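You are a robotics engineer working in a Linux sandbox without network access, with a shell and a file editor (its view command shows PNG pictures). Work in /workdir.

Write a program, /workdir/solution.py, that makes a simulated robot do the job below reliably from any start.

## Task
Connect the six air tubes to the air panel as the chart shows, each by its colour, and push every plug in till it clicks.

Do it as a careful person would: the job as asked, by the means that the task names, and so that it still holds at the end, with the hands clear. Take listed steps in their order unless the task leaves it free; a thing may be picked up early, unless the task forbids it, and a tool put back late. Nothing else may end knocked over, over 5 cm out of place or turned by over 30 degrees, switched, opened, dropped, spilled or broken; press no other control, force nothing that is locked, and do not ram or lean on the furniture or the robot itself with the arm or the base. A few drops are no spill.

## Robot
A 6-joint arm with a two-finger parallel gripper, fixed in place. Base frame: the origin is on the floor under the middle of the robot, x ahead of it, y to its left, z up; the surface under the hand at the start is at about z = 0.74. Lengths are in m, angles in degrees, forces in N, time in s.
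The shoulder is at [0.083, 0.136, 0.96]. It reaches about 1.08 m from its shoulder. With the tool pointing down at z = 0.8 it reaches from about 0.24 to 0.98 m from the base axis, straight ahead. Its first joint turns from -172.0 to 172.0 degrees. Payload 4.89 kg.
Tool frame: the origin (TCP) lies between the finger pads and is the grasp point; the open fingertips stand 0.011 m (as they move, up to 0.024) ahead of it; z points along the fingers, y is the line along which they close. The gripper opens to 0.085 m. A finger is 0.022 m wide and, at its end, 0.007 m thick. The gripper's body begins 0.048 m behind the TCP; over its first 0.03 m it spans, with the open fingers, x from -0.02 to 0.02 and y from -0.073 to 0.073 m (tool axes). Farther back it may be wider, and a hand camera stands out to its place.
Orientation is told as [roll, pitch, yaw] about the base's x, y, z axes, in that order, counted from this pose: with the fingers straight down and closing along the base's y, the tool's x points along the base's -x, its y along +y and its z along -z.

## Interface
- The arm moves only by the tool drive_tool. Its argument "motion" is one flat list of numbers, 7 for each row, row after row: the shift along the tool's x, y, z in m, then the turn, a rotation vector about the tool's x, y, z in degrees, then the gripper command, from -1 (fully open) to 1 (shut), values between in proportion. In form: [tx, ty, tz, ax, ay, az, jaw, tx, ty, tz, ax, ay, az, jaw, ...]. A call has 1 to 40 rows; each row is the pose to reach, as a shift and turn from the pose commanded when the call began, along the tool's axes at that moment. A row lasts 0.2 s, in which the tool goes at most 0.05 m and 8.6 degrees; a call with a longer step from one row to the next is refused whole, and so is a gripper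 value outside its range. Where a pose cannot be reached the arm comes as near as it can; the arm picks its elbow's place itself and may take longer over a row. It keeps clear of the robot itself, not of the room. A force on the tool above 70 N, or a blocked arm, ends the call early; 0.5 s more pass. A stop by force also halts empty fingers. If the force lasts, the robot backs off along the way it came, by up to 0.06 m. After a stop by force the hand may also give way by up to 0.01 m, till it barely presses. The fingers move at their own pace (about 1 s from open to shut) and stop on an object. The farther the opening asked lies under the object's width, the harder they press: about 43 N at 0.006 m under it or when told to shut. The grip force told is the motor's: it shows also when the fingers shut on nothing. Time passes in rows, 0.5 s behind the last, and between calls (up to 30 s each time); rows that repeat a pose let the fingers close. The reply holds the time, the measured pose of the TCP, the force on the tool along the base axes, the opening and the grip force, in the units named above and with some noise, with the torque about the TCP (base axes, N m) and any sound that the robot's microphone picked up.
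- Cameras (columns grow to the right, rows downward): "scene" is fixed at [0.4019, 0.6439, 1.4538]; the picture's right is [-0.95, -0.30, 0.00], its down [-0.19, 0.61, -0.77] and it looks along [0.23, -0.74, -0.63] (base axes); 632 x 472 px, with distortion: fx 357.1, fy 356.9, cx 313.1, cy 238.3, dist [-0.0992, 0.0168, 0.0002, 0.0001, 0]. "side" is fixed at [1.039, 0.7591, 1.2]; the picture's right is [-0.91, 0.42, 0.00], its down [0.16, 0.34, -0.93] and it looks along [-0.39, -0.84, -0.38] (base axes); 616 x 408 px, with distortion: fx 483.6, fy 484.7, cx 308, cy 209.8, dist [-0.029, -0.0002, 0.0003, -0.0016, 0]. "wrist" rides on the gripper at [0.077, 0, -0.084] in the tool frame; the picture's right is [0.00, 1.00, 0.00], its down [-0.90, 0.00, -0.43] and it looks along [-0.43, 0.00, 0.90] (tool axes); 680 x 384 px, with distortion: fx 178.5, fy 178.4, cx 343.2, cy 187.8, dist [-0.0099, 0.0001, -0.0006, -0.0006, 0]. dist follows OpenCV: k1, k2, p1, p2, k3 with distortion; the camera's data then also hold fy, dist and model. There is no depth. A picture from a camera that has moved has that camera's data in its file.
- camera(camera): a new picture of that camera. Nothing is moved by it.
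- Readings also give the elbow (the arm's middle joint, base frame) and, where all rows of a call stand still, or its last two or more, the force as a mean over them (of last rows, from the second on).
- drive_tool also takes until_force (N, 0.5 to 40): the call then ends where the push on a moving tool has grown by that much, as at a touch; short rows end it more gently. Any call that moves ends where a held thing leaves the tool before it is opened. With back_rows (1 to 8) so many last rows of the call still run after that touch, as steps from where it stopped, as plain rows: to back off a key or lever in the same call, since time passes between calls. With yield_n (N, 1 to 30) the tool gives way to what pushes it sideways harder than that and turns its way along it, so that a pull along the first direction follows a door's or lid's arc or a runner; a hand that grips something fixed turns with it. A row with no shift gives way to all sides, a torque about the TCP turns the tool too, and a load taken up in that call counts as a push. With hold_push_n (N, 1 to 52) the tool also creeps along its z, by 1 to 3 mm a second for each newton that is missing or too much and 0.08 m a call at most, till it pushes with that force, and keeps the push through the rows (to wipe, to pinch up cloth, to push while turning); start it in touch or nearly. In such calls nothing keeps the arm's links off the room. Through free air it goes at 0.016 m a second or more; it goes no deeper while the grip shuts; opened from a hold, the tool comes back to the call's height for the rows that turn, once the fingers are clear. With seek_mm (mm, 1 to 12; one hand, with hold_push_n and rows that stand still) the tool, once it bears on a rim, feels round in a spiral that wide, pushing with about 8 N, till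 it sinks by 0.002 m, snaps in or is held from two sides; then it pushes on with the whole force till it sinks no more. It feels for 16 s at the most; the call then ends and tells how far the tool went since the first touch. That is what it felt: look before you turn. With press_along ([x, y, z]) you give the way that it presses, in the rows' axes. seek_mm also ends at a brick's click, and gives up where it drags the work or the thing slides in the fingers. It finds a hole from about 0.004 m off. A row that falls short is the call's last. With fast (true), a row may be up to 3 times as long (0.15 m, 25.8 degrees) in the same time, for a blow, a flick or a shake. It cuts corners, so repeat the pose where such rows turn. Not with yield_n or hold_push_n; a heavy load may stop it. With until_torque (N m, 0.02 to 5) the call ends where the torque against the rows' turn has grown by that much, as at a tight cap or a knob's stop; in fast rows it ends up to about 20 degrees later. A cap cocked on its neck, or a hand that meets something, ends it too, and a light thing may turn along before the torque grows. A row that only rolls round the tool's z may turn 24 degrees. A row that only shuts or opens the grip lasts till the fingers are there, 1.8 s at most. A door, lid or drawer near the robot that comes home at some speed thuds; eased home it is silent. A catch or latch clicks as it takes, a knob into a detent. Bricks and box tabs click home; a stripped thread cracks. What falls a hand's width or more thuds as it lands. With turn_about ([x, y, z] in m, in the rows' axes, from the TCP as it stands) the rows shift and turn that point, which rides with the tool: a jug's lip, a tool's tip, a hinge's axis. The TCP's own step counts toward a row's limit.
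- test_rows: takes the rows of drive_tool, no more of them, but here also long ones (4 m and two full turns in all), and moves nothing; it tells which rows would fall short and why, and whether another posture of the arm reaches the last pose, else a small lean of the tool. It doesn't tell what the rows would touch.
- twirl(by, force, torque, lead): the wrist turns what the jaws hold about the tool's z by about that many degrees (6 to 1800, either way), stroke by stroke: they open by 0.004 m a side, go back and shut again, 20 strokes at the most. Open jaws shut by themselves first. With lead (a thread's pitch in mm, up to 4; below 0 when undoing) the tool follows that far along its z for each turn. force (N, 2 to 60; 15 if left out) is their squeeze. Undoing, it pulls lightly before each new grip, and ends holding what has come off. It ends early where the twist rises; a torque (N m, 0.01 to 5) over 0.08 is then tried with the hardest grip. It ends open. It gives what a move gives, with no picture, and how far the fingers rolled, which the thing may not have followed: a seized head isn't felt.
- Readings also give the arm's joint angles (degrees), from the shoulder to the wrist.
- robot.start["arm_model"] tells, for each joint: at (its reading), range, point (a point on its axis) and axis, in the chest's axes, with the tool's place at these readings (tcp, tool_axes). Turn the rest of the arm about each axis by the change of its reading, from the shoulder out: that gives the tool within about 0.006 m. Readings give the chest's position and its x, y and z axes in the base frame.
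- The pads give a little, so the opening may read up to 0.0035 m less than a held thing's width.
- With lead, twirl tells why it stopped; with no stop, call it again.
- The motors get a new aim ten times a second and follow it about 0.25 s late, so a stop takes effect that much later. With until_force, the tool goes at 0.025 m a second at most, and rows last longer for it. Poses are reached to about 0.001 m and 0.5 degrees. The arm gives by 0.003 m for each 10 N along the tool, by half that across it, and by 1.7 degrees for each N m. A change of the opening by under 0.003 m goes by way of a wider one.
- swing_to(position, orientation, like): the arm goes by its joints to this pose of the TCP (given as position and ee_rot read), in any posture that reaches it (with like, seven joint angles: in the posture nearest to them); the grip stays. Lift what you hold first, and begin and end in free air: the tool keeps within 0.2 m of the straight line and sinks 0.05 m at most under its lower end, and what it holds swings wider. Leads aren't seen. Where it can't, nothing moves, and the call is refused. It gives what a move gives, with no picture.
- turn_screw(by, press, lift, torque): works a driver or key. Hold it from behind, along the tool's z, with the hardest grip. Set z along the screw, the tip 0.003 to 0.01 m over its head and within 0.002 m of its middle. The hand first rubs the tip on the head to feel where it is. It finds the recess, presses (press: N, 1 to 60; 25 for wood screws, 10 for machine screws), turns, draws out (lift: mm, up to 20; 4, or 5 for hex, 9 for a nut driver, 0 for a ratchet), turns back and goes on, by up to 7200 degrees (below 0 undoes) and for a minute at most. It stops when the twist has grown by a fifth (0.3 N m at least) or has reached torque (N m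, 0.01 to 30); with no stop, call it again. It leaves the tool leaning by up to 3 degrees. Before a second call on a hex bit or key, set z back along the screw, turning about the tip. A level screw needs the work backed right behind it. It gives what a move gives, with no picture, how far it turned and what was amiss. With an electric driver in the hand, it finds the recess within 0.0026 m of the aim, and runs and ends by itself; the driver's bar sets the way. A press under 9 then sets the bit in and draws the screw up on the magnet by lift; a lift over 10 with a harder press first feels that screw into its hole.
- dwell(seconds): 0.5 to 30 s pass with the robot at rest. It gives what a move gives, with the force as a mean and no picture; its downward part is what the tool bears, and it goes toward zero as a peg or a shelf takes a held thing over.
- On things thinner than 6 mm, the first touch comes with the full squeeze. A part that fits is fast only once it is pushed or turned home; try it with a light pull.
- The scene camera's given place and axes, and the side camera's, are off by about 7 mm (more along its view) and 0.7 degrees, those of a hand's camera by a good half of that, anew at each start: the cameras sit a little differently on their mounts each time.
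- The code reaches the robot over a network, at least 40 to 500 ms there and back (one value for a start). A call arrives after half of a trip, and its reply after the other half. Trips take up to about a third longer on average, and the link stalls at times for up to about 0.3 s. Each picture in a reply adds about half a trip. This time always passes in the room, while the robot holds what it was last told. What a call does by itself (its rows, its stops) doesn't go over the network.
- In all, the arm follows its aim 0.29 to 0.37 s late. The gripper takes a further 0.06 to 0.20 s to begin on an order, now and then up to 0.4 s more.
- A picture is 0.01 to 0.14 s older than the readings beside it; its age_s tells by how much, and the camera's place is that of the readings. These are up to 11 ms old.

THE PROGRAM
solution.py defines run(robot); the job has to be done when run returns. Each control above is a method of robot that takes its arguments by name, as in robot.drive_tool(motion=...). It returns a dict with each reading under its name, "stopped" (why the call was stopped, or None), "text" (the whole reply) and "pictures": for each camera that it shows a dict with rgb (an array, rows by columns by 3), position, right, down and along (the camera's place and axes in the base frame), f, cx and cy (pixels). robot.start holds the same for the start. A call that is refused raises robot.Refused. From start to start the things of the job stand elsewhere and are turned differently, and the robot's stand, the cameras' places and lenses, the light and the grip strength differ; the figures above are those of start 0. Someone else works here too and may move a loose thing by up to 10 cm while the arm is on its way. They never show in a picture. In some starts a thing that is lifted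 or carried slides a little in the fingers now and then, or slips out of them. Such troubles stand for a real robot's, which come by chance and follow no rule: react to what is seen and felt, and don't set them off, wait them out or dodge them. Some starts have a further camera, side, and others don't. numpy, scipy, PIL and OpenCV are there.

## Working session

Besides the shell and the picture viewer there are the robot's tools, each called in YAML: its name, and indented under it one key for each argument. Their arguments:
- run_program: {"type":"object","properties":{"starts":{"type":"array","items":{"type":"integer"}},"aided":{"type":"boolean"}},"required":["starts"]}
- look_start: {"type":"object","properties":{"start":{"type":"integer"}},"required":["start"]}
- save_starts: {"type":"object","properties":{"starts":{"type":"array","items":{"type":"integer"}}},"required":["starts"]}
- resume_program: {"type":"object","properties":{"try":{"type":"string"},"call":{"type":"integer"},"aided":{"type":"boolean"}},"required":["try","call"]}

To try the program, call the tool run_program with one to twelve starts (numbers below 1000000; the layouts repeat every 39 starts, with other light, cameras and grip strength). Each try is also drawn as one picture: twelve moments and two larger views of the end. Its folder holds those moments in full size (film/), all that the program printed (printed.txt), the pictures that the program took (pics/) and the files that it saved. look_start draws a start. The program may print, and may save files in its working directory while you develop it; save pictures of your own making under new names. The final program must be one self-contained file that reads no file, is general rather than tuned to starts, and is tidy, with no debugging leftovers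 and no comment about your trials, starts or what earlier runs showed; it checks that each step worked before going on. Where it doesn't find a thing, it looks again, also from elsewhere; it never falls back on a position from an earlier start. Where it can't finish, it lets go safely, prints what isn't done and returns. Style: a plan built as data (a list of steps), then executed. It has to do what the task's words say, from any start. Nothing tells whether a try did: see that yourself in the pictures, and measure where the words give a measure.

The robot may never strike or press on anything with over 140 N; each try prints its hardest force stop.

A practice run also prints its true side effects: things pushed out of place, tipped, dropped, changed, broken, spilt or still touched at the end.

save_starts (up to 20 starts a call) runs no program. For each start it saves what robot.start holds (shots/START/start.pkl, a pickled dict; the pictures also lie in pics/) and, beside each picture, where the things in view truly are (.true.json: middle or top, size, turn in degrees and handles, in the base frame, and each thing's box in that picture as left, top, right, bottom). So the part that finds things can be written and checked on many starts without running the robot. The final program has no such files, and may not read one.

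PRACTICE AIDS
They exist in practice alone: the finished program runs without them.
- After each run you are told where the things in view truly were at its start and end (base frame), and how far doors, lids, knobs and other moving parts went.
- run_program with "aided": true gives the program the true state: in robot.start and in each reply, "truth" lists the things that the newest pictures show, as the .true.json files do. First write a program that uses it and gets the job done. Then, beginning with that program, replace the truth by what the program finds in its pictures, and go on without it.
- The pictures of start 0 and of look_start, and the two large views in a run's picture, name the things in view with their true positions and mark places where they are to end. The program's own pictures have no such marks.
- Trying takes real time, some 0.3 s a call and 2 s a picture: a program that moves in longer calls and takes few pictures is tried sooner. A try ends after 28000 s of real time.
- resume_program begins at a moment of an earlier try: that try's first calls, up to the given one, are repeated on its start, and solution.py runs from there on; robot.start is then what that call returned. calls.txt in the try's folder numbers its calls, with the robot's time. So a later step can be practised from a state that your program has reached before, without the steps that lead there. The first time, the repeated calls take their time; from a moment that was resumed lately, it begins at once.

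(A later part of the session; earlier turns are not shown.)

```bash
cd /workdir && cat dev/p2.py
```

```text
# ---------------------------------------------------------------- seeing the tubes

COLOURS = list(CHART)
TUBE_RADIUS, SLEEVE_RADIUS, TIP_END = 0.003, 0.007, 0.025
SEATED = 0.013  # from the panel's face to the middle of a seated plug's sleeve
LOOK_OPENING = 0.024
# What the hand camera sees of the gripper: the fingers and the body, in tool axes, one side of each.
GRIPPER_OUTLINES = [[(0.013, 0.022, 0.027), (0.013, 0.026, -0.02), (-0.013, 0.024, 0.027)],
                    [(0.016, 0.03, -0.012), (0.021, 0.062, -0.05), (0.02, 0.07, -0.075)]]
# How well a plug in plain view fits the pattern; black and white stand out less from the table.
CLEAR_FIT = {"black": 0.75, "white": 0.72, "blue": 0.87, "red": 0.87, "green": 0.87, "yellow": 0.87}

# A plug or a stretch of tube: its middle, the way to the tip and how well it fits the pictures.
Piece = namedtuple("Piece", "colour centre axis fit")


def ramp(value, low, high):
    return np.clip((value - low) / (high - low), 0, 1)


def disc(size):
    return cv2.getStructuringElement(cv2.MORPH_ELLIPSE, (int(size) | 1,) * 2)


class Sight:
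    """A hand camera's picture as maps (0 to 255): how much each pixel is of each tube's colour."""

    def __init__(self, view, panel, tool_position, tool_axes_now):
        self.view, self.panel, self.layers = view, panel, {}
        raw = view.rgb.astype(np.float32)
        self.open = np.full(raw.shape[:2], 255, np.uint8)
        for outline in GRIPPER_OUTLINES:
            corners = np.r_[outline, np.multiply(outline, (1, -1, 1))] @ tool_axes_now.T + tool_position
            cv2.fillConvexPoly(self.open, cv2.convexHull(view.project(corners).astype(np.int32)), 0)
        left, front = np.meshgrid(np.arange(-0.4, 0.4, 0.005), np.arange(0.02, 0.23, 0.005))
        table = view.sample(np.dstack([view.rgb, self.open]), panel.point(left, front, 0)).reshape(-1, 4)
        table = table[table[:, 3] == 255, :3]
        table = np.median(table if len(table) > 50 else raw.reshape(-1, 3), axis=0).astype(np.float32) + 1
        r, g, b = cv2.split(raw / table)
        most, least = np.maximum(np.maximum(r, g), b), np.minimum(np.minimum(r, g), b)
        sleeve = min(2 * SLEEVE_RADIUS * view.focal[0] / max(view.origin[2] - panel.table_z, 0.05), 20)
        ground = cv2.medianBlur(np.uint8(np.clip(g, 0.3, 2.0) * 100), int(4 * sleeve) | 1).astype(np.float32) / 100
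        light = np.minimum(ground, cv2.morphologyEx(most, cv2.MORPH_CLOSE, disc(2.4 * sleeve))) + 0.02
        dim = np.maximum(np.minimum(cv2.dilate(ground, disc(3 * sleeve)), 1.08), ground)
        dim = np.maximum(dim, cv2.morphologyEx(least, cv2.MORPH_OPEN, disc(2.4 * sleeve)))
        full = np.maximum(np.minimum(1.45 * dim, 255 / table.max()), dim + 0.1)
        matt = cv2.morphologyEx(most, cv2.MORPH_OPEN, disc(0.4 * sleeve))
        maps = {
            "red": ramp((r - np.maximum(g, b)) / (most + 0.3), 0.12, 0.38),
            "green": ramp((g - np.maximum(r, b)) / (most + 0.3), 0.06, 0.24),
            "blue": ramp(np.minimum(b - r, 4 * (b - g)) / (most + 0.3), 0.15, 0.45),
            "yellow": ramp(np.minimum(np.minimum(r, g) - b, 3 * (g - 0.55 * r)) / (most + 0.3), 0.12, 0.36),
            "white": ramp((least - dim) / (full - dim), 0.1, 0.7) * ramp(least / (most + 0.01), 0.7, 0.82),
            "black": ramp(matt / light, 0.75, 0.45) * ramp(most - least, 0.3, 0.15),
        }
        self.maps = np.dstack([np.uint8(maps[colour] * self.open) for colour in COLOURS])
        self.empty = np.uint8((self.maps.max(-1) < 64) & (self.open > 0))

    def layer(self, colour):
        """This colour's map, that of all other colours, and where the gripper hides nothing."""
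        if colour not in self.layers:
            k = COLOURS.index(colour)
            self.layers[colour] = np.dstack([self.maps[..., k], np.delete(self.maps, k, -1).max(-1), self.open])
        return self.layers[colour]

    def overlooks(self, point):
        """Whether the camera has the table, or the shade below its edge, behind this point."""
        return self.panel.local(point)[1] < TABLE_DEPTH or self.panel.local(self.view.origin)[1] > 0.2


def plug_pattern():
    """Spots on and round a plug's outline: along, across (mm), the radius that lengthens them
    in a slanting view, and a weight that is positive where the plug's colour has to be."""
    spots = [(s, t, 0, 1.0) for s in (-10, -3.5, 3.5, 10) for t in (-6, -4, 0, 4, 6)]
    spots += [(s, t, 0, -1.0) for s in (-10, -3.5, 3.5, 10) for t in (-10, -8, 8, 10)]
    for end in (-1, 1):
        spots += [(12 * end, t, 5.4 * end, 1.0) for t in (-4.5, 4.5)]
        spots += [(s * end, t, 5.4 * end, -1.0) for s in (14, 16) for t in (-4.5, 4.5)]
    spots += [(s, 0, 7, -1.0) for s in (16, 21)] + [(s, 0, 3, -2.0) for s in (30, 35, 40)] + [(-16, 0, -6, -1.0)]
    spots += [(-s, t, -5, 1.2) for s in (22, 27, 32) for t in (-1.5, 1.5)]
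    spots += [(-s, t, -5, -0.7) for s in (22, 27, 32) for t in (-6, 6)]
    along, across, bulge, weight = np.array(spots, np.float32).T
    weight = np.where(weight > 0, weight / weight[weight > 0].sum(), weight / -weight[weight < 0].sum())
    return along / 1000, across / 1000, bulge / 1000, weight


PLUG_PATTERN = plug_pattern()


def best_sights(sights, point, count=6):
    """The nearest sights that show this point."""
    showing = [sight for sight in sights if sight.overlooks(point) and sight.view.pick(sight.open, point[None])[0]]
    return sorted(showing, key=lambda sight: np.linalg.norm(sight.view.origin - point))[:count]


def plug_fit(sights, colour, centres, axes):
    """How well plugs at these places fit the pictures (about 1 for a clear plug, 0 for nothing there)."""
    along, across, bulge, weight = PLUG_PATTERN
    centres, axes = centres.astype(np.float32), axes.astype(np.float32)
    total, trust, count = (np.zeros(len(centres)) for _ in range(3))
    for sight in sights:
        ray = centres - sight.view.origin.astype(np.float32)
        distance = np.linalg.norm(ray, axis=1)
        side = np.cross(axes, ray / distance[:, None])
        sine = np.maximum(np.linalg.norm(side, axis=1), 0.2)
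        stretch = along + bulge * np.sqrt(np.maximum(1 / sine ** 2 - 1, 0))[:, None]
        points = centres[:, None] + stretch[..., None] * axes[:, None]
        points += across[:, None] * (side / sine[:, None])[:, None]
        own, other, seen = np.moveaxis(sight.view.sample(sight.layer(colour), points) / np.float32(255), -1, 0)
        own = own + 0.35 * other * (1 - own) * (weight > 0)
        visible = ramp(seen.mean(1), 0.85, 1.0) * ramp(sine, 0.35, 0.55)
        share = visible * (sine / distance) ** 2
        total, trust, count = total + share * (own @ weight), trust + share, count + visible
    return total / (trust + 1e-9) * ramp(count, 0, 1.5) / CLEAR_FIT[colour]


def unlikely(panel, centres, axes):
    """What to take off the fit of these plugs: a little if they don't lie flat, much if they cut into the table."""
    afloat = np.hypot((centres[:, 2] - panel.table_z - SLEEVE_RADIUS) / 0.006, axes[:, 2] / 0.25)
    sunk = 0.0
    for along, radius in ((TIP_END, 0.003), (0.013, SLEEVE_RADIUS), (-0.013, SLEEVE_RADIUS), (-0.03, TUBE_RADIUS)):
        _, front, height = panel.local(centres + along * axes).T
        sunk = np.maximum(sunk, (radius - height) * (front < TABLE_DEPTH - 0.006))
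    return 0.02 * np.minimum(afloat, 1) + 0.4 * ramp(sunk, 0.0015, 0.012)


def refine_plug(sights, panel, plug, reach=0.004, swing=0.25):
    """The best fitting plug near this one."""
    random = np.random.default_rng(0)
    centre, axis = plug.centre, plug.axis
    sights = best_sights(sights, centre)
    for scale in 0.72 ** np.arange(9):
        centres = centre + reach * scale * random.normal(size=(160, 3))
        axes = unit(axis + swing * scale * random.normal(size=(160, 3)))
        centres[0], axes[0] = centre, axis
        value = plug_fit(sights, plug.colour, centres, axes) - unlikely(panel, centres, axes)
        best = np.argsort(-value)[:10]
        centre, axis = centres[best].mean(0), unit(axes[best].mean(0))
    return Piece(plug.colour, centre, axis, plug_fit(sights, plug.colour, centre[None], axis[None])[0])


def carve(sights, panel, points):
    """For each colour, those of the points at which every picture shows it, or another tube before it."""
    middle = points.mean(0)
    sights = sorted((sight for sight in sights if sight.overlooks(middle)),
                    key=lambda sight: np.linalg.norm(sight.view.origin - middle))
    for sight in sights:
        points = points[sight.view.pick(sight.empty, points) == 0]
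    count, votes = np.zeros((len(points), 1)), np.zeros((len(points), len(COLOURS)))
    for sight in sights:
        count[:, 0] += sight.view.pick(sight.open, points) > 0
        votes += sight.view.pick(sight.maps, points) > 100
    share = 0.6 + 0.2 * ramp(points[:, 2:] - panel.table_z, 0.02, 0.05)
    return [points[there] for there in ((votes >= 3) & (votes >= share * count)).T]


def supported(panel, cloud, gap):
    """The cloud without specks and without the parts that rest on nothing."""
    if not len(cloud):
        return cloud
    tree = cKDTree(cloud)
    _, part = connected_components(tree.sparse_distance_matrix(tree, gap, output_type="coo_matrix"))
    left, front, height = panel.local(cloud).T
    in_line = (abs(height - PORT_HEIGHT) < 0.004) & (abs(left[:, None] - ROW).min(1) < 0.004)
    on_table = (height < 0.018) & (front < TABLE_DEPTH - 0.008)
    resting = np.bincount(part, on_table | (in_line & (abs(front - 0.04) < 0.008))) > 0
    return cloud[(resting & (np.bincount(part) >= 12))[part]]


def spread_spots(cloud, spacing, most):
    """The points of a cloud that have most others round them, apart from each other."""
    if not len(cloud):
        return []
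    crowd = cKDTree(cloud).query_ball_point(cloud, SLEEVE_RADIUS + 0.001, return_length=True)
    spots = []
    while crowd.max() > 0 and len(spots) < most:
        spots.append(cloud[crowd.argmax()])
        crowd[np.linalg.norm(cloud - spots[-1], axis=1) < spacing] = 0
    return spots


class Scene:
    """The tubes as a set of pictures shows them: a cloud of lattice points for each colour."""

    def __init__(self, sights, panel, lefts, fronts, cell, whole):
        self.sights, self.panel, self.voxel, self.found = sights, panel, 1.25 * cell ** 3, {}
        lefts, fronts = np.arange(*lefts, cell), np.arange(max(fronts[0], 0.006), fronts[1], cell)
        zones = [(fronts[fronts < TABLE_DEPTH], np.arange(0.001, 0.08, 1.25 * cell)),
                 (fronts[fronts >= TABLE_DEPTH], np.arange(-0.075, 0.05, 1.25 * cell))]
        blocks = [carve(sights, panel, panel.point(*np.meshgrid(lefts[first:first + 25], *zone)).reshape(-1, 3).astype(np.float32))
                  for zone in zones if len(zone[0]) for first in range(0, len(lefts), 25)]
        clouds = [np.concatenate(parts).astype(float) for parts in zip(*blocks)]
        self.clouds = {colour: supported(panel, cloud, 0.009) if whole else cloud
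                       for colour, cloud in zip(COLOURS, clouds)}

    def others(self, colour):
        """All other tubes; the dark side of the table top, which looks like a black one, is left out."""
        clouds = dict(self.clouds)
        _, front, height = self.panel.local(clouds["black"]).T
        clouds["black"] = clouds["black"][(abs(front - TABLE_DEPTH - 0.004) > 0.012) | (height > 0.016)]
        return np.concatenate([cloud for name, cloud in clouds.items() if name != colour])

    def plugs(self, colour):
        """The plugs of this colour that aren't in a port, the best seen first."""
        if colour not in self.found:
            yaw, pitch = np.radians(np.mgrid[0:360:12, -54:55:18].reshape(2, -1))
            axes = np.tile(np.c_[np.cos(yaw) * np.cos(pitch), np.sin(yaw) * np.cos(pitch), np.sin(pitch)], (3, 1))
            slides = np.repeat([-0.005, 0, 0.005], len(yaw))[:, None] * axes
            guesses = []
            for spot in spread_spots(self.clouds[colour], 0.02, 12):
                value = plug_fit(best_sights(self.sights, spot, 4), colour, spot + slides, axes)
                value -= 0.05 * abs(axes[:, 2]) + 0.5 * unlikely(self.panel, spot + slides, axes)
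                best = value.argmax()
                guesses.append(Piece(colour, spot + slides[best], axes[best], value[best]))
            guesses = sorted((guess for guess in guesses if not self.at_port(guess)), key=lambda guess: -guess.fit)
            found = [refine_plug(self.sights, self.panel, guess) for guess in guesses[:4] if guess.fit > 0.35]
            self.found[colour] = plugs = []
            for plug in sorted(found, key=lambda plug: -plug.fit):
                apart = all(np.linalg.norm(plug.centre - other.centre) > 0.03 for other in plugs)
                if plug.fit > 0.6 and apart and not self.at_port(plug):
                    plugs.append(plug)
        return self.found[colour]

    def at_port(self, plug):
        left, front, height = self.panel.local(plug.centre)
        return front < 0.012 or (front < 0.03 and 0.022 < height < 0.07 and abs(ROW - left).min() < 0.015)

    def stretches(self, colour):
        """Short straight stretches of this tube; their axes point either way along it."""
        cloud, found = self.clouds[colour], []
        for spot in spread_spots(cloud, 0.012, 60):
            near = cloud[np.linalg.norm((cloud - spot) * (1, 1, 0.7), axis=1) < 0.018]
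            if len(near) >= 12:
                sizes, axes = np.linalg.eigh(np.cov((near * (1, 1, 0.5)).T))
                if sizes[2] > max(5 * sizes[1], 0.008 ** 2):
                    found.append(Piece(colour, near.mean(0), unit(axes[:, 2] * (1, 1, 2)), 1.0))
        return found

    @cached_property
    def levels(self):
        """Each tube's height at the points of its cloud; nan where that is too thin to tell."""
        return {colour: np.array([cloud[column, 2].mean() if len(column) >= 8 else np.nan
                                  for column in cKDTree(cloud[:, :2]).query_ball_point(cloud[:, :2], 0.005)])
                for colour, cloud in self.clouds.items() if len(cloud)}

    def lying_on(self, lower, upper):
        """The points of the upper tube that lie over the lower one."""
        below, above = self.clouds[lower], self.clouds[upper]
        if not (len(below) and len(above)):
            return above[:0]
        gap, nearest = cKDTree(below[:, :2]).query(above[:, :2])
        rise = self.levels[upper] - self.levels[lower][nearest]
        return above[(gap < 0.006) & (rise > 0.003)]

    def room_ahead(self, piece):
        """How far this piece can go the way it points before it meets a tube that lies higher."""
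        way = yaw_of(piece.axis)
        frame = np.array([heading(way), heading(way + 90), UP])
        ahead, aside, over = frame @ (self.others(piece.colour) - piece.centre).T
        return ahead[(ahead > 0) & (abs(aside) < 0.02) & (over > 0.01)].min(initial=1.0)

    def in_port(self, colour, port):
        """How surely (0 to 1) a tube of this colour comes about straight out of this port."""
        front = np.r_[0.01:0.024:0.003, 0.036:0.056:0.003]
        aside, up = np.array(list(product((-0.06, 0, 0.06), (-0.003, 0, 0.004)))).T[..., None]
        points = self.panel.point(PORTS[port] + aside * front, front, PORT_HEIGHT + up)
        shown = []
        for sight in best_sights(self.sights, points[4, 0]):
            own, _, seen = np.moveaxis(sight.view.sample(sight.layer(colour), points), -1, 0)
            if seen.min() == 255:
                shown.append(ramp(own / 255, 0.1, 0.5).mean(1).max())
        return float(np.mean(shown)) if shown else 0.5


def sight_from(arm, panel, position, angles):
    view = arm.look_from(position, angles)
    return Sight(view, panel, arm.position, arm.axes)


def survey(arm, panel):
    """The whole table before the panel, from a row of places at its edge and one over the ports."""
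    stations = [(left, 0.2, 0.185, -4, 0) for left in np.linspace(0.38, -0.42, 5)]
    stations += [(left, 0.03, 0.166, 0, -90) for left in np.linspace(-0.45, 0.35, 5)]
    here = panel.local(arm.position)[0]
    first = int(np.argmin([abs(left - here) for left, *_ in stations[:5]]))
    arm.opening = LOOK_OPENING
    sights = [sight_from(arm, panel, panel.point(left, front, height), (0, pitch, panel.yaw + turn))
              for left, front, height, pitch, turn in stations[first:] + stations[:first]]
    return Scene(sights, panel, (-0.6, 0.5), (0.0, 0.38), 0.0025, whole=True)


def inspect(arm, panel, spot, turn):
    """What lies round this spot, from four near places with the tool turned so far from facing the panel."""
    left, front, height = panel.local(spot)
    yaw = panel.yaw + (turn if front < TABLE_DEPTH - 0.02 else 0)
    arm.opening, sights = LOOK_OPENING, []
    for along, across in ((-0.02, 0.085), (0.11, 0.0), (-0.02, -0.085), (-0.005, 0.0)):
        place = panel.local(spot + along * heading(yaw) + across * heading(yaw + 90))
        place = panel.point(place[0], max(place[1], 0.025), max(0.115 if front < TABLE_DEPTH else 0.09, height + 0.075))
        sights.append(sight_from(arm, panel, place, (0, 0, yaw)))
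    return Scene(sights, panel, (left - 0.05, left + 0.05), (front - 0.05, front + 0.05), 0.0015, whole=False)
```

```bash
cd /workdir && sed -n 1,320p dev/p3.py
```

```text
# ---------------------------------------------------------------- taking hold

FINGER_END = 0.0236  # from the TCP to the tips of nearly shut fingers
CARRY_HEIGHT = 0.075
SNAG_FORCE = 6.0  # well under the pull that takes a plug out of its port

# A way to take a piece: its radius, the (opening, slide along it) to choose from,
# where it then lies in tool axes, and the widths that the shut fingers may read.
Grip = namedtuple("Grip", "radius choices hold widths")
SLEEVE_GRIP = Grip(SLEEVE_RADIUS, ((0.022, 0), *product([0.0185], (0, 0.004, -0.004, 0.009, -0.009))),
                   (-0.005, 0.0, 0.0175), (0.011, 0.0165))
TUBE_GRIP = Grip(TUBE_RADIUS, ((0.02, 0), (0.014, 0)), (0.0, 0.0, 0.014), (0.003, 0.0165))
# Roll about the piece, lean along it and twist against it (degrees), from the best to the worst.
TILTS = [(0, 0, 0), (10, 0, 0), (-10, 0, 0), (0, -12, 0), (0, 0, 10), (0, 0, -10), (10, -12, 0), (-10, -12, 0),
         (14, 0, 0), (-14, 0, 0), (18, 0, 0), (-18, 0, 0), (0, -22, 0), (28, 0, 0), (-28, 0, 0), (12, -22, 0),
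         (-12, -22, 0), (0, 0, 20), (0, 0, -20)]

# `turn` is the piece's heading from facing the panel; the tool's is `flip` (0 or half a turn) more.
# With no `grip`, the piece is only to be raked.
Grasp = namedtuple("Grasp", "cost piece grip position angles opening hold lean turn flip")


def hand_angles(yaw, pitch=0.0, roll=0.0, lean=0.0, outer=Rotation.identity()):
    """The tool's angles round a piece of that yaw and pitch; `outer` turns both once more."""
    turn = outer * Rotation.from_euler("xyz", (roll, pitch, yaw), degrees=True)
    angles = (turn * Rotation.from_euler("y", lean, degrees=True)).as_euler("xyz", degrees=True)
    return wrap(angles, np.array([0.0, 0.0, yaw]))


def hand_points(opening):
    """Points on the outside of the gripper and its camera, in tool axes; the first nine are at the tips."""
    half = opening / 2
    sections = [(FINGER_END, 0.011, half + 0.007), (-0.012, 0.012, half + 0.018), (-0.03, 0.018, half + 0.036),
                (-0.05, 0.02, 0.065), (-0.08, 0.04, 0.068), (-0.14, 0.05, 0.05), (-0.2, 0.06, 0.06)]
    points = [(i * x, j * y, z) for z, x, y in sections for i in (-1, 0, 1) for j in (-1, 0, 1)]
    points += [(x, y, z) for x in (0.05, 0.105) for y in (-0.045, 0.045) for z in (-0.06, -0.11)]
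    return np.array(points + [(-0.085, y, z) for y in (-0.03, 0.03) for z in (-0.07, -0.13)])


def clear_of_panel(panel, position, angles, opening):
    left, front, height = panel.local(position + hand_points(opening) @ tool_axes(angles).T).T
    base = (abs(left) < 0.365) & (front < 0.006) & (height < 0.012)
    blocks = (abs(left) < 0.345) & (front < 0.004) & (height < 0.062)
    knobs = (abs(abs(left) - 0.3) < 0.035) & (front < -0.015) & (height < 0.088)
    chart = (abs(left) < 0.33) & (front < -0.09) & (height < 0.3)
    return not (base | blocks | knobs | chart).any()


def settled(panel, piece, radius):
    """The piece's middle and pitch, mended by what the table allows."""
    pitch, (left, front, height) = -np.degrees(np.arcsin(piece.axis[2])), panel.local(piece.centre)
    if front < TABLE_DEPTH - 0.005:
        if height < radius + 0.0015 and abs(pitch) < 3.5:
            return panel.point(left, front, radius), 0.0
        height = max(height, radius + 0.012 * abs(piece.axis[2]) - 0.0005)
    return panel.point(left, front, height), pitch


def plan_grasp(arm, scene, piece, grip, turns, flip=0):
    """The best way to take this piece, with its heading counted as one of these turns, or None."""
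    panel, grasps = scene.panel, []
    centre, pitch = settled(panel, piece, grip.radius)
    others = scene.others(piece.colour)
    others = others[np.linalg.norm(others - centre, axis=1) < 0.08]
    for turn, (roll, lean, twist) in product(turns, TILTS):
        angles = hand_angles(panel.yaw + turn + twist + flip, -pitch if flip else pitch, roll, lean)
        axes = tool_axes(angles)
        for opening, slide in grip.choices:
            opening += 0.0004 * abs(twist)
            hold = np.add(grip.hold, (slide, 0, 0))
            _, front, height = panel.local(centre + (hand_points(opening)[:9] - hold) @ axes.T).T
            hold[2] += max(0, (0.0003 - height[front < TABLE_DEPTH + 0.002].min(initial=1)) / -axes[2, 2])
            position = centre - axes @ hold
            x, y, z = ((others - position) @ axes).T
            hit = (abs(x) < 0.012) & (abs(y) < opening / 2 + 0.007 + 0.4 * np.maximum(-z, 0)) & (z < FINGER_END - 0.002)
            cost = np.sum(np.minimum(FINGER_END - z[hit], 0.012)) * scene.voxel * 2e9
            cost += 0.06 * (abs(roll) + abs(lean)) + 0.15 * abs(twist) + 0.15 * (opening < 0.019) + (slide / 0.006) ** 2
            cost += 400 * max(0, hold[2] - 0.0175)
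            if hold[2] < FINGER_END - 0.0018:
                grasps.append(Grasp(cost, piece, grip, position, angles, opening, hold, lean, turn + twist, flip))
    for grasp in sorted(grasps, key=lambda grasp: grasp.cost):
        pose = grasp.position, grasp.angles
        if clear_of_panel(panel, *pose, grasp.opening) and arm.reaches(*pose):
            return grasp
    return None


def plan_rake(arm, scene, piece):
    """A way to set the fingertips on a stretch that lies too near the panel to be gripped, or None."""
    panel = scene.panel
    left, front, height = panel.local(piece.centre)
    angles = np.array([0, -12, panel.yaw])
    position = panel.point(left, max(front, 0.016), 0.0) - FINGER_END * tool_axes(angles)[:, 2]
    if front > 0.024 or height > 0.012 or not arm.reaches(position, angles):
        return None
    aside, before, _ = panel.local(scene.others(piece.colour)).T
    cost = 3 + 0.1 * np.sum((abs(aside - left) < 0.026) & (before < 0.08)) + 1000 * max(0, 0.016 - front)
    return Grasp(cost, piece, None, position, angles, 0.004, None, 0, 0, 0)


def rake(arm, panel, grasp):
    """Presses the fingertips on the stretch and draws it away from the panel."""
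    arm.opening = grasp.opening
    arm.move(grasp.position + 0.1 * UP - 0.03 * panel.inward, grasp.angles, step=0.03)
    arm.move(grasp.position + 0.02 * UP, grasp.angles, step=0.005, until_force=SNAG_FORCE, rest=2)
    arm.move(grasp.position, grasp.angles, step=0.002, until_force=4)
    if arm.position[2] > grasp.position[2] + 0.018:
        raise Trouble(f"the way down to the {grasp.piece.colour} tube is barred")
    arm.shift(-0.001 * UP)
    arm.shift(-0.055 * panel.inward, step=0.005, until_force=10)
    arm.shift(0.02 * UP)


def check_held(arm, grasp):
    if not grasp.grip.widths[0] < arm.width < grasp.grip.widths[1]:
        raise Trouble(f"the fingers, {1000 * arm.width:.0f} mm apart, don't hold the {grasp.piece.colour} tube as meant")


def pick(arm, panel, grasp):
    """Takes the piece; the grasp that is returned tells where it lies in the fingers."""
    position, angles, down = grasp.position, grasp.angles, tool_axes(grasp.angles)[:, 2]
    arm.opening = grasp.opening
    over = position - 0.02 * down + 0.04 * UP
    arm.follow([(np.r_[over[:2], max(over[2], panel.table_z + 0.115)], angles), (over, angles)], step=0.03, rest=2)
    arm.move(position - 0.02 * down, angles, step=0.005, until_force=SNAG_FORCE, rest=2)
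    if np.linalg.norm(position - 0.02 * down - arm.position) > 0.006:
        raise Trouble(f"the way down to the {grasp.piece.colour} tube is barred")
    arm.move(position, angles, step=0.002, until_force=8, rest=2)
    hold = grasp.hold + (position - arm.position) @ arm.axes * (1, 0, 1) + (0, 0, 0.001)
    if hold[2] > FINGER_END + 0.002 * (grasp.grip is TUBE_GRIP):
        raise Trouble(f"the fingers don't get round the {grasp.piece.colour} tube")
    arm.grip(0.0)
    check_held(arm, grasp)
    return grasp._replace(hold=hold)


# ---------------------------------------------------------------- carrying

def tube_length(colour):
    left, right = CHART[colour]
    return PORTS[left] - PORTS[right] + 0.24


def held_place(arm, panel, grasp):
    return panel.local(arm.position + arm.axes @ grasp.hold)


def air_pose(arm, panel, grasp, place, turn, pitch=0):
    """The tool's pose with the held piece at this place. Where the arm can't take it, the wrist turns
    less far, the fingers point outward, or the piece stays nearer."""
    point, yaw = panel.point(*place), turn + grasp.flip
    yaws = [yaw] + [np.sign(yaw) * limit for limit in (190, 175, 160, 145) if limit < abs(yaw)]
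    for _ in range(20):
        for tilt, yaw in product(range(0, 31 if place[2] < 0.15 else 51, 10), yaws):
            outer = Rotation.from_rotvec(-tilt * heading(yaw_of(point) + 90), degrees=True)
            angles = hand_angles(panel.yaw + yaw, -pitch if grasp.flip else pitch, 0, grasp.lean, outer)
            position = point - tool_axes(angles) @ grasp.hold
            if arm.reaches(position, angles):
                return position, angles
        point = handier(point)
    raise Trouble(f"the {grasp.piece.colour} tube can't be carried that way")


def level_angles(arm, panel, grasp, place, turn):
    """The tool's angles with the held piece level at this place, rolled as far as the arm needs."""
    for roll in (0, 8, -8, 16, -16, 24, -24, 30):
        angles = hand_angles(panel.yaw + turn, roll=roll, lean=grasp.lean)
        if arm.reaches(panel.point(*place) - tool_axes(angles) @ grasp.hold, angles):
            return angles
    return None


def carry(arm, panel, grasp, path, gently=False, rest=1):
    """Takes the held piece through a list of (place, turn[, pitch]); `gently` ends it where the tube is caught."""
    options = {"until_force": SNAG_FORCE} if gently else {}
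    poses = [air_pose(arm, panel, grasp, *point) for point in path]
    while not arm.follow(poses, step=0.015, turn=6, rest=rest, **options):
        check_held(arm, grasp)
        if "force" in arm.stopped:
            raise Caught(f"the {grasp.piece.colour} tube is caught")
        gaps = [np.linalg.norm(position - arm.position) for position, _ in poses]
        if len(poses) == 1:
            break
        poses = poses[min(int(np.argmin(gaps)) + 1, len(poses) - 1):]
    check_held(arm, grasp)


def lift_out(arm, scene, grasp, length):
    """Draws this length of tube out from among the others: first lengthwise, then ever more steeply up."""
    panel, room = scene.panel, np.clip(scene.room_ahead(grasp.piece) - 0.04, -0.03, 0.05)
    left, front, height = held_place(arm, panel, grasp)
    ahead, along = heading(grasp.turn)[:2]
    path = []
    for onward, rise, pitch in ((min(room, 0), 0.012, 0), (room, 0.065, -15), (0.1, 0.12, -30), (0.12, 0.2, -40)):
        place = np.clip((left + onward * along, front - onward * ahead),
                        (-0.46, min(front + rise, 0.05)), (0.42, max(front, 0.2)))
        path.append(((*place, max(height, 0.0) + rise), grasp.turn, pitch))
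    path.append(((left - 0.1 * along, 0.5 * front + 0.06, length + 0.03), grasp.turn))
    carry(arm, panel, grasp, [point for point in path if point[0][2] <= length + 0.03], gently=True)


def lay_out(arm, panel, grasp, length, head, turn):
    """Lays the hanging tube down in a straight line, on top of the others, till the held end is over `head`."""
    ahead, along = heading(turn)[:2]
    way = np.array([along, -ahead])
    carry(arm, panel, grasp, [((*(head - (length - 0.03) * way), length + 0.03), turn)], rest=5)
    carry(arm, panel, grasp, [((*(head - share * way), 0.09 + share), turn) for share in (0.5 * length, 0.02)]
          + [((*head, CARRY_HEIGHT), turn)])


def clearest(scene, colour, places):
    """Which of these places (one or more points: left, front) has least of other tubes round it;
    early ones are preferred."""
    others = scene.panel.local(scene.others(colour))[:, :2]
    crowd = [ramp(cKDTree(np.reshape(place, (-1, 2))).query(others)[0], 0.04, 0.015).sum() for place in places]
    return int(np.argmin(np.add(crowd, 2 * np.arange(len(places)))))


def set_down(arm, panel, grasp):
    """Lowers the held piece till it rests on something."""
    height = held_place(arm, panel, grasp)[2]
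    tips = (arm.position + hand_points(LOOK_OPENING)[:9] @ arm.axes.T)[:, 2].min() - panel.table_z
    arm.shift(-min(height - grasp.grip.radius, tips - 0.002) * UP, step=0.005, until_force=3)


def let_go(arm, panel):
    """Opens the fingers and takes them up, clear of the tubes."""
    arm.grip(max(0.02, arm.opening, min(arm.width + 0.004, 0.03)))
    arm.move(arm.position - 0.03 * arm.axes[:, 2], step=0.01, rest=0)
    left, front, height = panel.local(arm.position)
    arm.move(arm.within_reach(panel.point(left, max(front, 0.04), max(height, 0.15)), arm.angles), rest=0)


# ---------------------------------------------------------------- plugging in

def push(arm, panel):
    """Feels for the hole and pushes; True if the plug clicks."""
    mark = len(arm.sounds)
    arm.drive([(arm.position, arm.angles)] * 3, hold_push_n=18, seek_mm=6,
              press_along=[float(v) for v in panel.inward @ arm.axes])
    arm.shift(0.00015 * arm.force, rest=2)
    return arm.heard("snap", mark) > 0


def take_at_port(arm, panel, colour, port, front):
    """Grips the plug that stands in this port squarely by its sleeve."""
    plug = Piece(colour, panel.point(PORTS[port], front, PORT_HEIGHT), panel.inward, 1.0)
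    grasp = Grasp(0.0, plug, SLEEVE_GRIP, None, None, 0.019, np.array(SLEEVE_GRIP.hold), 0, 0, 0)
    angles = level_angles(arm, panel, grasp, (PORTS[port], SEATED - 0.004, PORT_HEIGHT), 0)
    if angles is None:
        raise Trouble(f"{port} is out of reach")
    arm.grip(grasp.opening)
    arm.move(plug.centre - tool_axes(angles) @ grasp.hold, angles, step=0.003, until_force=SNAG_FORCE, rest=2)
    arm.grip(0.0)
    check_held(arm, grasp)
    return grasp


def insert(arm, panel, grasp, port):
    """Pushes the held plug into the port; one that sticks half way is gripped anew, in line with the bore."""
    left = PORTS[port]
    for off in (0.0, 0.004, -0.004):
        angles = level_angles(arm, panel, grasp, (left, SEATED - 0.004, PORT_HEIGHT), 0)
        if angles is None:
            raise Trouble(f"{port} is out of reach")
        position = panel.point(left, TIP_END + 0.009, PORT_HEIGHT + off) - tool_axes(angles) @ grasp.hold
        arm.move(position, angles, step=0.005, until_force=SNAG_FORCE, rest=2)
        if np.linalg.norm(arm.position - position) > 0.005:
            raise Trouble(f"the way to {port} is barred")
        arm.move(position, angles, rest=2)
        check_held(arm, grasp)
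        if push(arm, panel):
            return
        check_held(arm, grasp)
        front = held_place(arm, panel, grasp)[1]
        if SEATED - 0.006 < front < TIP_END - 0.004:
            grasp = take_at_port(arm, panel, grasp.piece.colour, port, max(front, SEATED))
            if push(arm, panel):
                return
        arm.shift(-0.02 * panel.inward, step=0.005)
    raise Trouble(f"the plug doesn't click into {port}")


def holds_fast(arm, panel):
    """Whether the held plug stays in its port under a light pull."""
    start = arm.position
    arm.shift(-0.005 * panel.inward, step=0.0005, until_force=5)
    fast = "force" in arm.stopped
    arm.move(start, step=0.002, until_force=SNAG_FORCE)
    return fast


# ---------------------------------------------------------------- the job

# One plug to put in. `side` is 1 for the left port of its tube and -1 for the right one.
Step = namedtuple("Step", "colour port side")
# The short tubes spring straight, and the wrist can only bend them to the left from there.
# The long ones start at the left, so that their tails lie where the table is widest.
FIRST_SIDE = {"black": 1, "blue": 1, "green": 1, "yellow": 1, "red": -1, "white": -1}
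MOST_TRIES, MOST_TRIES_PER_TUBE = 45, 12
RELAY_COST, FAILURE_COST, CROWDED = 12.0, 10.0, 14.0
SHORT = 0.38  # a tube up to this length springs about straight out of its first port


def tail_left(colour, side):
    """Where along the panel a tube's free plug comes to lie when the other is in the port at this side."""
    return PORTS[CHART[colour][side < 0]] - side * (tube_length(colour) - 0.105)


def can_take(arm, panel, left, front, turn):
    """Whether the tool comes straight down on a plug that lies on the table here."""
    return arm.reaches(panel.point(left, front, 0.025), np.array([0, 0, panel.yaw + turn]))


def tube_steps(arm, panel, colour):
    """A tube's two steps; it starts at the right if its tail would otherwise lie too near the robot."""
    side = FIRST_SIDE[colour]
    if side > 0 and not all(can_take(arm, panel, tail_left(colour, side) - 0.02, front, -90) for front in (0.07, 0.22)):
```

```bash
cd /workdir && sed -n 321,620p dev/p3.py; cat dev/mk.py; cat dev/debug.py; cat dev/expR.py
```

```text
        side = -1
    return [Step(colour, CHART[colour][s < 0], s) for s in (side, -side)]


def first_lay(scene, step):
    """Where and at what turn the held plug is once its tube is laid down. A short tube is laid as it
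    will spring, so that it sweeps nothing off the table; a long one in a clear lane along the panel."""
    length, port, side = tube_length(step.colour), PORTS[step.port], step.side
    if length < SHORT:
        return np.array([port + 0.04 * side, 0.085]), side * np.degrees(np.arccos(0.245 / length))
    tails = [(tail_left(step.colour, side), lane) for lane in (0.088, 0.07, 0.105, 0.055, 0.12, 0.135)]
    slant = np.degrees((0.14 - tails[clearest(scene, step.colour, tails)][1]) / (length - 0.03))
    return np.array([port + 0.05 * side, 0.14]), side * (90 + slant)


class Job:
    """What is done so far, and the ways to do the next step."""

    def __init__(self, arm, panel):
        self.arm, self.panel = arm, panel
        self.steps = {colour: tube_steps(arm, panel, colour) for colour in COLOURS}
        self.done, self.doubted, self.pulled, self.failures = set(), set(), set(), []
        self.tries, self.relays = dict.fromkeys(COLOURS, 0), dict.fromkeys(COLOURS, 0)
        self.hooks = {}  # for a begun tube that runs under a loop: how far from its port that is
        self.checked, self.held = len(arm.sounds), None

    def open_steps(self, colour):
        return [step for step in self.steps[colour] if step not in self.done]

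    def is_loose(self, colour):
        return len(self.open_steps(colour)) == 2

    def root(self, step):
        """The port of this step's tube at its other end."""
        return self.panel.port(CHART[step.colour][step.side > 0])

    def review(self, scene):
        """Marks for a check by touch the plugs that aren't seen in their ports (all, if one was heard
        to come out and none is missed) and those that stand in a port without a click."""
        shown = {step: scene.in_port(step.colour, step.port) for steps in self.steps.values() for step in steps}
        missed = {step for step in self.done if shown[step] < 0.5}
        if self.arm.heard("pop", self.checked):
            self.doubted |= missed or self.done
        self.checked = len(self.arm.sounds)
        self.doubted |= missed - self.pulled
        self.done -= self.doubted
        self.doubted |= {step for step in shown if step not in self.done and shown[step] > 0.8}

    def ways(self, scene, step):
        """Grasps that bring this step on, the best first: by a plug, or by the tube to lay it anew."""
        found = []
        for plug in scene.plugs(step.colour)[:3]:
            grasp = plan_grasp(self.arm, scene, plug, SLEEVE_GRIP, self.turns(plug, step))
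            if grasp:
                cost = min(grasp.cost, CROWDED) + 50 * max(0, 0.85 - plug.fit) + self.failed_at(plug)
                found.append(grasp._replace(cost=cost + 30 * (step.colour in self.hooks)))
        if min([grasp.cost for grasp in found], default=np.inf) > RELAY_COST:
            found += self.tube_ways(scene, step)
        if self.is_loose(step.colour):
            found = [grasp._replace(cost=grasp.cost + self.hindrance(scene, grasp.piece)) for grasp in found]
        return sorted(found, key=lambda grasp: grasp.cost)

    def hindrance(self, scene, piece):
        """The cost of drawing a loose tube out by this piece: another may ride up on it, or a loop hold it down."""
        riding = looped = 0.0
        for other in set(COLOURS) - {piece.colour}:
            if not self.is_loose(other):
                over = scene.clouds[other] - piece.centre
                looped += ramp(np.linalg.norm(over[over[:, 2] > 0.01, :2], axis=1).min(initial=1.0), 0.07, 0.025)
            elif len(rider := scene.lying_on(piece.colour, other)) >= 12:
                free = np.median(np.linalg.norm(rider - piece.centre, axis=1))
                riding = max(riding, 0.12 + max(0, tube_length(piece.colour) - free - 0.12))
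        return 40 * riding + 4 * looped

    def turns(self, plug, step):
        """The wrist's turns to take this plug at; a tube that is in at one end has to bend the right way."""
        turn = yaw_of(plug.axis) - self.panel.yaw
        if self.is_loose(step.colour):
            return sorted({wrap(turn, 30), wrap(turn, -30)})
        return [wrap(turn, 100 * step.side)]

    def tube_ways(self, scene, step):
        """Grasps on the tube itself; the nearer to a free end, the better."""
        cloud, loose, rated = scene.clouds[step.colour], self.is_loose(step.colour), []
        if not len(cloud):
            return []
        root = np.median(cloud, axis=0) if loose else self.root(step)
        span = (0, np.inf) if loose else (0.1, max(self.hooks.get(step.colour, np.inf) - 0.025, 0.16))
        for piece in scene.stretches(step.colour):
            away = np.linalg.norm(piece.centre - root)
            if self.panel.local(piece.centre)[1] < TABLE_DEPTH - 0.012 and span[0] <= away < span[1]:
                rated.append((away, piece._replace(axis=piece.axis * np.sign(piece.axis @ (piece.centre - root)))))
        farthest, found = max([away for away, _ in rated], default=0), []
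        for away, piece in sorted(rated, key=lambda pair: -pair[0])[:20]:
            turn = yaw_of(piece.axis) - self.panel.yaw
            turn = wrap(turn, -60 if loose else 100 * step.side)
            flip = -180 * np.sign(turn) * (abs(turn) > 120)
            for grasp in filter(None, (plan_grasp(self.arm, scene, piece, TUBE_GRIP, [turn], flip),
                                       plan_rake(self.arm, scene, piece))):
                cost = RELAY_COST - 1 + 3 * self.relays[step.colour] + grasp.cost + 30 * (farthest - away)
                found.append(grasp._replace(cost=cost + self.failed_at(piece)))
        return found

    def failed_at(self, piece):
        """The cost of the tries that have failed at this piece."""
        return FAILURE_COST * sum(np.linalg.norm(piece.centre - spot) < 0.015 for spot in self.failures)

    def barred(self, scene, step):
        """Whether another tube lies where the plug has to go."""
        left, front, height = self.panel.local(scene.others(step.colour)).T
        return np.sum((abs(left - PORTS[step.port]) < 0.014) & (abs(front - 0.03) < 0.018) & (abs(height - 0.045) < 0.02)) > 8

    def rank(self, scene, colour):
        """The lower, the sooner: tubes that hang off the table, those that loops would wall in, the outer ones."""
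        steps = self.open_steps(colour)
        ways = self.ways(scene, steps[0])
        if not ways:
            return 100 + self.tries[colour]
        near, far = np.percentile(self.panel.local(scene.clouds[colour])[:, 1], (12, 96))
        urgency = max(24 * ramp(far, 0.275, 0.295), 16 * ramp(near, 0.065, 0.045), 8 * ramp(far, 0.2, 0.26))
        urgency = (urgency + 10 * far + 4 * ramp(near, 0.045, 0.02)) * self.is_loose(colour)
        delay = 20 * any(self.barred(scene, step) for step in steps) + 2 * self.tries[colour]
        return 0.6 * ways[0].cost - urgency + delay + 0.4 * list(FIRST_SIDE).index(colour)

    def plan(self, scene):
        """The steps that are still to do, in the order that suits this scene: checks, a begun tube, the rest."""
        colours = [c for c in COLOURS if self.open_steps(c) and self.tries[c] < MOST_TRIES_PER_TUBE]
        begun = [c for c in colours if not self.is_loose(c)
                 and self.tries[c] < (2 if self.barred(scene, self.open_steps(c)[0]) else 6)]
        rest = [c for c in colours if c not in begun]
        if not (begun or self.doubted):
            rest.sort(key=lambda colour: self.rank(scene, colour))
        steps = [step for colour in begun + rest for step in self.open_steps(colour)]
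        return sorted(steps, key=lambda step: step not in self.doubted)

    def attempt(self, scene, step):
        """One try at a step; whatever comes of it, the hand ends empty and clear."""
        self.tries[step.colour] += 1
        self.held = grasp = None
        try:
            if step in self.doubted:
                self.press_home(step)
            else:
                grasp = next(iter(self.ways(scene, step)), None)
                if grasp is None:
                    raise Trouble(f"no way is seen to take the {step.colour} tube")
                (self.connect if grasp.grip is SLEEVE_GRIP else self.lay_anew)(scene, step, grasp)
        except Trouble as trouble:
            print(f"{step.port}: {trouble}")
            if grasp:
                self.failures.append(grasp.piece.centre)
                if isinstance(trouble, Caught) and not self.is_loose(step.colour):
                    self.note_hook(scene, step, grasp)
            if self.held and self.arm.width > self.held[0].grip.widths[0]:
                self.put_back(scene, *self.held)
        let_go(self.arm, self.panel)

    def note_hook(self, scene, step, grasp):
        """Notes where a begun tube that was caught may run under another."""
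        reach = np.linalg.norm(grasp.piece.centre - self.root(step))
        over = np.concatenate([scene.lying_on(step.colour, other) for other in COLOURS if other != step.colour])
        away = np.linalg.norm(over - self.root(step), axis=1)
        away = away[(away > reach - 0.15) & (away < reach + 0.05)]
        if len(away) >= 12:
            self.hooks[step.colour] = np.percentile(away, 10)
        elif grasp.grip is SLEEVE_GRIP:
            self.hooks[step.colour] = reach - 0.05

    def take(self, grasp):
        """Picks the piece up and notes where it can go back to."""
        grasp = pick(self.arm, self.panel, grasp)
        self.held = grasp, held_place(self.arm, self.panel, grasp)[:2], grasp.turn
        return grasp

    def put_back(self, scene, grasp, place, turn):
        """Sets the held piece down near this place, where it is easy to take again."""
        arm, panel = self.arm, self.panel
        shifts = [(0, 0), (0.03, 0), (-0.03, 0), (0, 0.03), (0, -0.03), (0.06, 0), (-0.06, 0)]
        places = [np.clip(place + shift, (-0.55, 0.07), (0.41, 0.22)) for shift in shifts]
        left, front, height = held_place(arm, panel, grasp)
        path = [((left, max(front, 0.06), max(height, CARRY_HEIGHT)), arm.angles[2] - panel.yaw - grasp.flip),
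                ((*places[clearest(scene, grasp.piece.colour, places)], CARRY_HEIGHT), turn)]
        with suppress(Trouble):
            carry(arm, panel, grasp, path, gently=True)
        set_down(arm, panel, grasp)

    def connect(self, scene, step, grasp):
        """Takes a plug and puts it in. A tube's first plug draws it out and lays it on top of the others."""
        arm, panel, port, side = self.arm, self.panel, PORTS[step.port], step.side
        near = inspect(arm, panel, grasp.piece.centre, grasp.turn)
        plug = refine_plug(near.sights, panel, grasp.piece, 0.003, 0.15)
        grasp = plan_grasp(arm, near, plug, SLEEVE_GRIP, self.turns(plug, step))
        if plug.fit < 0.7 or grasp is None:
            raise Trouble(f"the {step.colour} plug isn't there to be taken")
        if grasp.cost > CROWDED + self.failed_at(plug):
            raise Trouble(f"other tubes crowd the {step.colour} plug")
        grasp = self.take(grasp)
        left, front, _ = held_place(arm, panel, grasp)
        if self.is_loose(step.colour):
            lift_out(arm, scene, grasp, tube_length(step.colour))
            lay_out(arm, panel, grasp, tube_length(step.colour), *first_lay(scene, step))
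            self.held = grasp, np.array([port + 0.05 * side, 0.14]), 90 * side
            path = [((port + 0.04 * side, 0.085, CARRY_HEIGHT), 45 * side)]
        else:
            bow = 0.08 * side * ramp(abs(grasp.turn), 90, 180)
            path = [((left, max(front, 0.045), CARRY_HEIGHT), grasp.turn),
                    ((0.5 * (left + port) + bow, 0.5 * front + 0.04, CARRY_HEIGHT), 0.5 * grasp.turn)]
        carry(arm, panel, grasp, path + [((port, 0.045, CARRY_HEIGHT), 0)], gently=True)
        insert(arm, panel, grasp, step.port)
        self.done.add(step)
        self.pulled.discard(step)
        self.hooks.pop(step.colour, None)
        self.tries[step.colour] = self.relays[step.colour] = 0

    def lay_anew(self, scene, step, grasp):
        """Moves the tube, by a stretch that the fingers get at, so that a plug lies free on the table."""
        self.relays[step.colour] += 1
        if grasp.grip is None:
            rake(self.arm, self.panel, grasp)
            return
        grasp = self.take(grasp)
        (self.lay_aside if self.is_loose(step.colour) else self.swing_round)(scene, step, grasp)
        self.hooks.pop(step.colour, None)
        set_down(self.arm, self.panel, grasp)

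    def lay_aside(self, scene, step, grasp):
        """Draws a loose tube out and brings it over the clearest lane."""
        arm, panel, length = self.arm, self.panel, tube_length(step.colour)
        middle = np.median(scene.clouds[step.colour], axis=0)
        behind = min(length, 0.5 * length + np.linalg.norm(grasp.piece.centre - middle))
        ends = product((-0.37, -0.42, -0.3, -0.2, -0.1), (0.13, 0.1, 0.16, 0.19, 0.215))
        ends = [end for end in ends if can_take(arm, panel, *end, -90)] + [(0.0, 0.19)]
        lanes = [np.linspace(end, np.add(end, (length, 0)), 20) for end in ends]
        head = np.add(ends[clearest(scene, step.colour, lanes)], (length - behind, 0))
        lift_out(arm, scene, grasp, behind)
        lay_out(arm, panel, grasp, behind, head, -90)

    def swing_round(self, scene, step, grasp):
        """Lifts a begun tube, drawing it back first if it is hooked, and bends it over a clear place."""
        arm, panel, side, length = self.arm, self.panel, step.side, tube_length(step.colour)
        left, front, height = held_place(arm, panel, grasp)
        root = panel.local(self.root(step))[0]
        reach = np.hypot(left - root, front)
        to_plug = [np.linalg.norm(plug.centre - grasp.piece.centre) for plug in scene.plugs(step.colour)]
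        held = max([reach] + [length - gap for gap in to_plug if gap < 0.16]) - 0.03
        bends = np.radians(np.roll([102, 110, 94, 85], 1 - self.relays[step.colour]))
        radius = np.minimum(held / bends, 0.12)
        onward = np.c_[side * np.sin(bends), np.cos(bends)]
        heads = np.c_[root + side * radius * (1 - np.cos(bends)), 0.03 + radius * np.sin(bends)]
        heads += (held - radius * bends)[:, None] * onward
        best = clearest(scene, step.colour, heads + (length - 0.03 - held) * onward)
        turn, top = side * (180 - np.degrees(bends[best])), PORT_HEIGHT + 0.5 * reach
        path = [((left, 0.95 * front, 0.05), grasp.turn)]
        if step.colour in self.hooks:
            back = 0.35 * reach * heading(grasp.turn)
            path = [((left - back[1], max(front + back[0], 0.06), height + 0.05), grasp.turn, 15)]
        path += [((root + 0.65 * (left - root), 0.65 * front, top), grasp.turn, -30),
                 ((root + 0.76 * (heads[best, 0] - root), 0.76 * heads[best, 1], top), turn, -30),
                 ((*heads[best], CARRY_HEIGHT), turn, -20), ((*heads[best], 0.055), turn)]
        carry(arm, panel, grasp, path, gently=True)

    def press_home(self, step):
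        """Pushes a plug that stands in its port with no click to vouch for it, and tries it with a pull."""
        arm, panel, port = self.arm, self.panel, PORTS[step.port]
        self.doubted.remove(step)
        arm.opening = 0.019
        arm.follow([(panel.point(port, front, 0.115), (0, 0, panel.yaw)) for front in (0.06, 0.025)])
        grasp = take_at_port(arm, panel, step.colour, step.port, SEATED + 0.002)
        if not (push(arm, panel) or holds_fast(arm, panel)):
            self.held = grasp, np.array([port, 0.14]), 90 * step.side
            arm.shift(-0.02 * panel.inward, step=0.005)
            insert(arm, panel, grasp, step.port)
        self.done.add(step)
        self.pulled.add(step)
        self.tries[step.colour] -= 1


def run(robot):
    arm = Arm(robot)
    try:
        panel = find_panel(arm, [View(picture) for picture in robot.start["pictures"].values()])
    except Trouble as trouble:
        print(f"No tube is connected: {trouble}.")
        return
    job = Job(arm, panel)
    for _ in range(MOST_TRIES):
        scene = survey(arm, panel)
        job.review(scene)
        plan = job.plan(scene)
        if not plan:
            break
        job.attempt(scene, plan[0])
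    arm.move(panel.point(0, 0.2, 0.25), (0, 0, panel.yaw))
    missing = [f"{step.colour} to {step.port}" for colour in COLOURS for step in job.open_steps(colour)]
    print("Not done: " + ", ".join(missing) + "." if missing else "All twelve plugs clicked in.")
import sys
s=''.join(open('dev/%s.py'%p).read() for p in ('p1','p2','p3'))
open('dev/m.py','w').write(s)
if len(sys.argv)>1: open('solution.py','w').write(s+''.join(open('dev/%s.py'%p).read() for p in sys.argv[1:] if p!='final'))


import pickle, time, builtins, traceback
np.set_printoptions(precision=1, suppress=True, linewidth=200)
_count, _rb, _ctx = [0], [None], {}
def print(*a):
    open("log.txt", "a").write(" ".join(str(x) for x in a) + "\n")
def dump(kind, scene, arm, spot=None):
    _count[0] += 1
    pics = [dict(s.view.picture, rgb=cv2.imencode(".png", s.view.rgb)[1]) for s in scene.sights]
    pickle.dump(dict(kind=kind, pics=pics, middle=scene.panel.middle, yaw=scene.panel.yaw, mount=arm.mount, spot=spot),
                open("%02d_%s.pkl" % (_count[0], kind), "wb"))
class _Counted:
    def __init__(self, robot):
        self._robot, self.calls = robot, 0
    def __getattr__(self, name):
        thing = getattr(self._robot, name)
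        if name in ("start", "Refused"):
            return thing
        def call(**k):
            self.calls += 1
            r = thing(**k)
            st = r.get("stopped") or ""
            who = [f.name for f in traceback.extract_stack()[-7:-1] if f.name not in ("drive", "follow", "move", "shift", "call", "w")][-2:]
            if (st and "it sank" not in st) or (r.get("heard") and r["heard"] != "snap"):
                P = _ctx.get("panel")
                print("     ! call", self.calls, who, st[:75], "| heard", r.get("heard"), "F", np.array(r.get("force", [0])), P and "position" in r and P.local(np.array(r["position"])) * 1000)
            return r
        return call
def _wrap(name, after, owner=None):
    space = globals()
    f = getattr(owner, name) if owner else space[name]
    def w(*a, **k):
        r = f(*a, **k)
        after(r, *a, **k)
        return r
    setattr(owner, name, w) if owner else space.__setitem__(name, w)
def _mm(P, p): return P.local(p) * 1000
def _survey(r, arm, panel):
    _ctx["panel"] = panel; dump("survey", r, arm)
_wrap("survey", _survey)
_wrap("inspect", lambda r, arm, panel, spot, turn: dump("near", r, arm, spot))
_wrap("plan", lambda r, job, scene: r and print("%02d" % _count[0], r[0].colour, r[0].port, "call", _rb[0].calls, "next", [s.colour for s in r[1:] if s == job.steps[s.colour][1] and s.colour != r[0].colour], "doubted" * (r[0] in job.doubted)), Job)
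_pick = pick
def pick(arm, panel, g):
    print("   pick", "plug" if g.grip is SLEEVE_GRIP else "TUBE", _mm(panel, g.piece.centre), "fit %.2f turn %.0f pitch %.1f cost %.1f" % (g.piece.fit, g.turn, -np.degrees(np.arcsin(g.piece.axis[2])), g.cost), "rp", g.angles[:2], "open %.1f" % (g.opening * 1000), g.hold * 1000)
    r = _pick(arm, panel, g)
    if np.linalg.norm(r.hold - g.hold) > 0.0025 or not 0.013 < arm.width < 0.0146: print("   hold", r.hold * 1000, "width %.1f" % (arm.width * 1000))
    _ctx["grasp"] = r
    return r
_wrap("take_at_port", lambda r, *a: (_ctx.__setitem__("grasp", r), print("   regrip")))
_wrap("push", lambda r, arm, panel: print("   push", r, (lambda p: (p - (ROW[abs(ROW - p[0]).argmin()], 0, PORT_HEIGHT)) * 1000)(held_place(arm, panel, _ctx["grasp"])), "roll %.0f w %.1f" % (arm.angles[0], arm.width * 1000)))
_wrap("rake", lambda r, arm, panel, g: print("   RAKE", _mm(panel, g.piece.centre), "cost %.1f" % g.cost))
_wrap("note_hook", lambda r, job, *a: print("   hooks", job.hooks), Job)
_wrap("set_down", lambda r, arm, panel, g: print("   set down", held_place(arm, panel, g) * 1000))
_run = run
def run(robot):
    t = time.time()
    _rb[0] = _Counted(robot)
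    try:
        _run(_rb[0])
    except Exception:
        print(traceback.format_exc()); raise
    L = open("log.txt").read().splitlines()
    builtins.print(L[-1], "rounds", sum(l[:2].isdigit() for l in L), "%.0f s" % (time.time() - t))

_RUN, _START, MOST_TRIES = open("/workdir/dev/resume.txt").read().split()[:3]
MOST_TRIES = int(MOST_TRIES)
def find_panel(arm, views):
    d = pickle.load(open("/workdir/runs/%s_start%s/01_survey.pkl" % (_RUN, _START), "rb"))
    arm.mount = d["mount"]
    return Panel(d["middle"], d["yaw"])
_review = Job.review
def _first_review(job, scene):
    if not hasattr(job, "begun"):
        job.begun = True
        job.done = {s for c in COLOURS for s in job.steps[c] if scene.in_port(c, s.port) > 0.7}
        if "doubt" in open("/workdir/dev/resume.txt").read():
            job.arm.sounds.append("pop")
    _review(job, scene)
Job.review = _first_review
_run2 = run
def run(robot):
    robot.start.setdefault("arm_model", pickle.load(open("/workdir/shots/%d/start.pkl" % (int(_START) % 39), "rb"))["arm_model"])
    robot.start.setdefault("pictures", {})
    _run2(robot)
```

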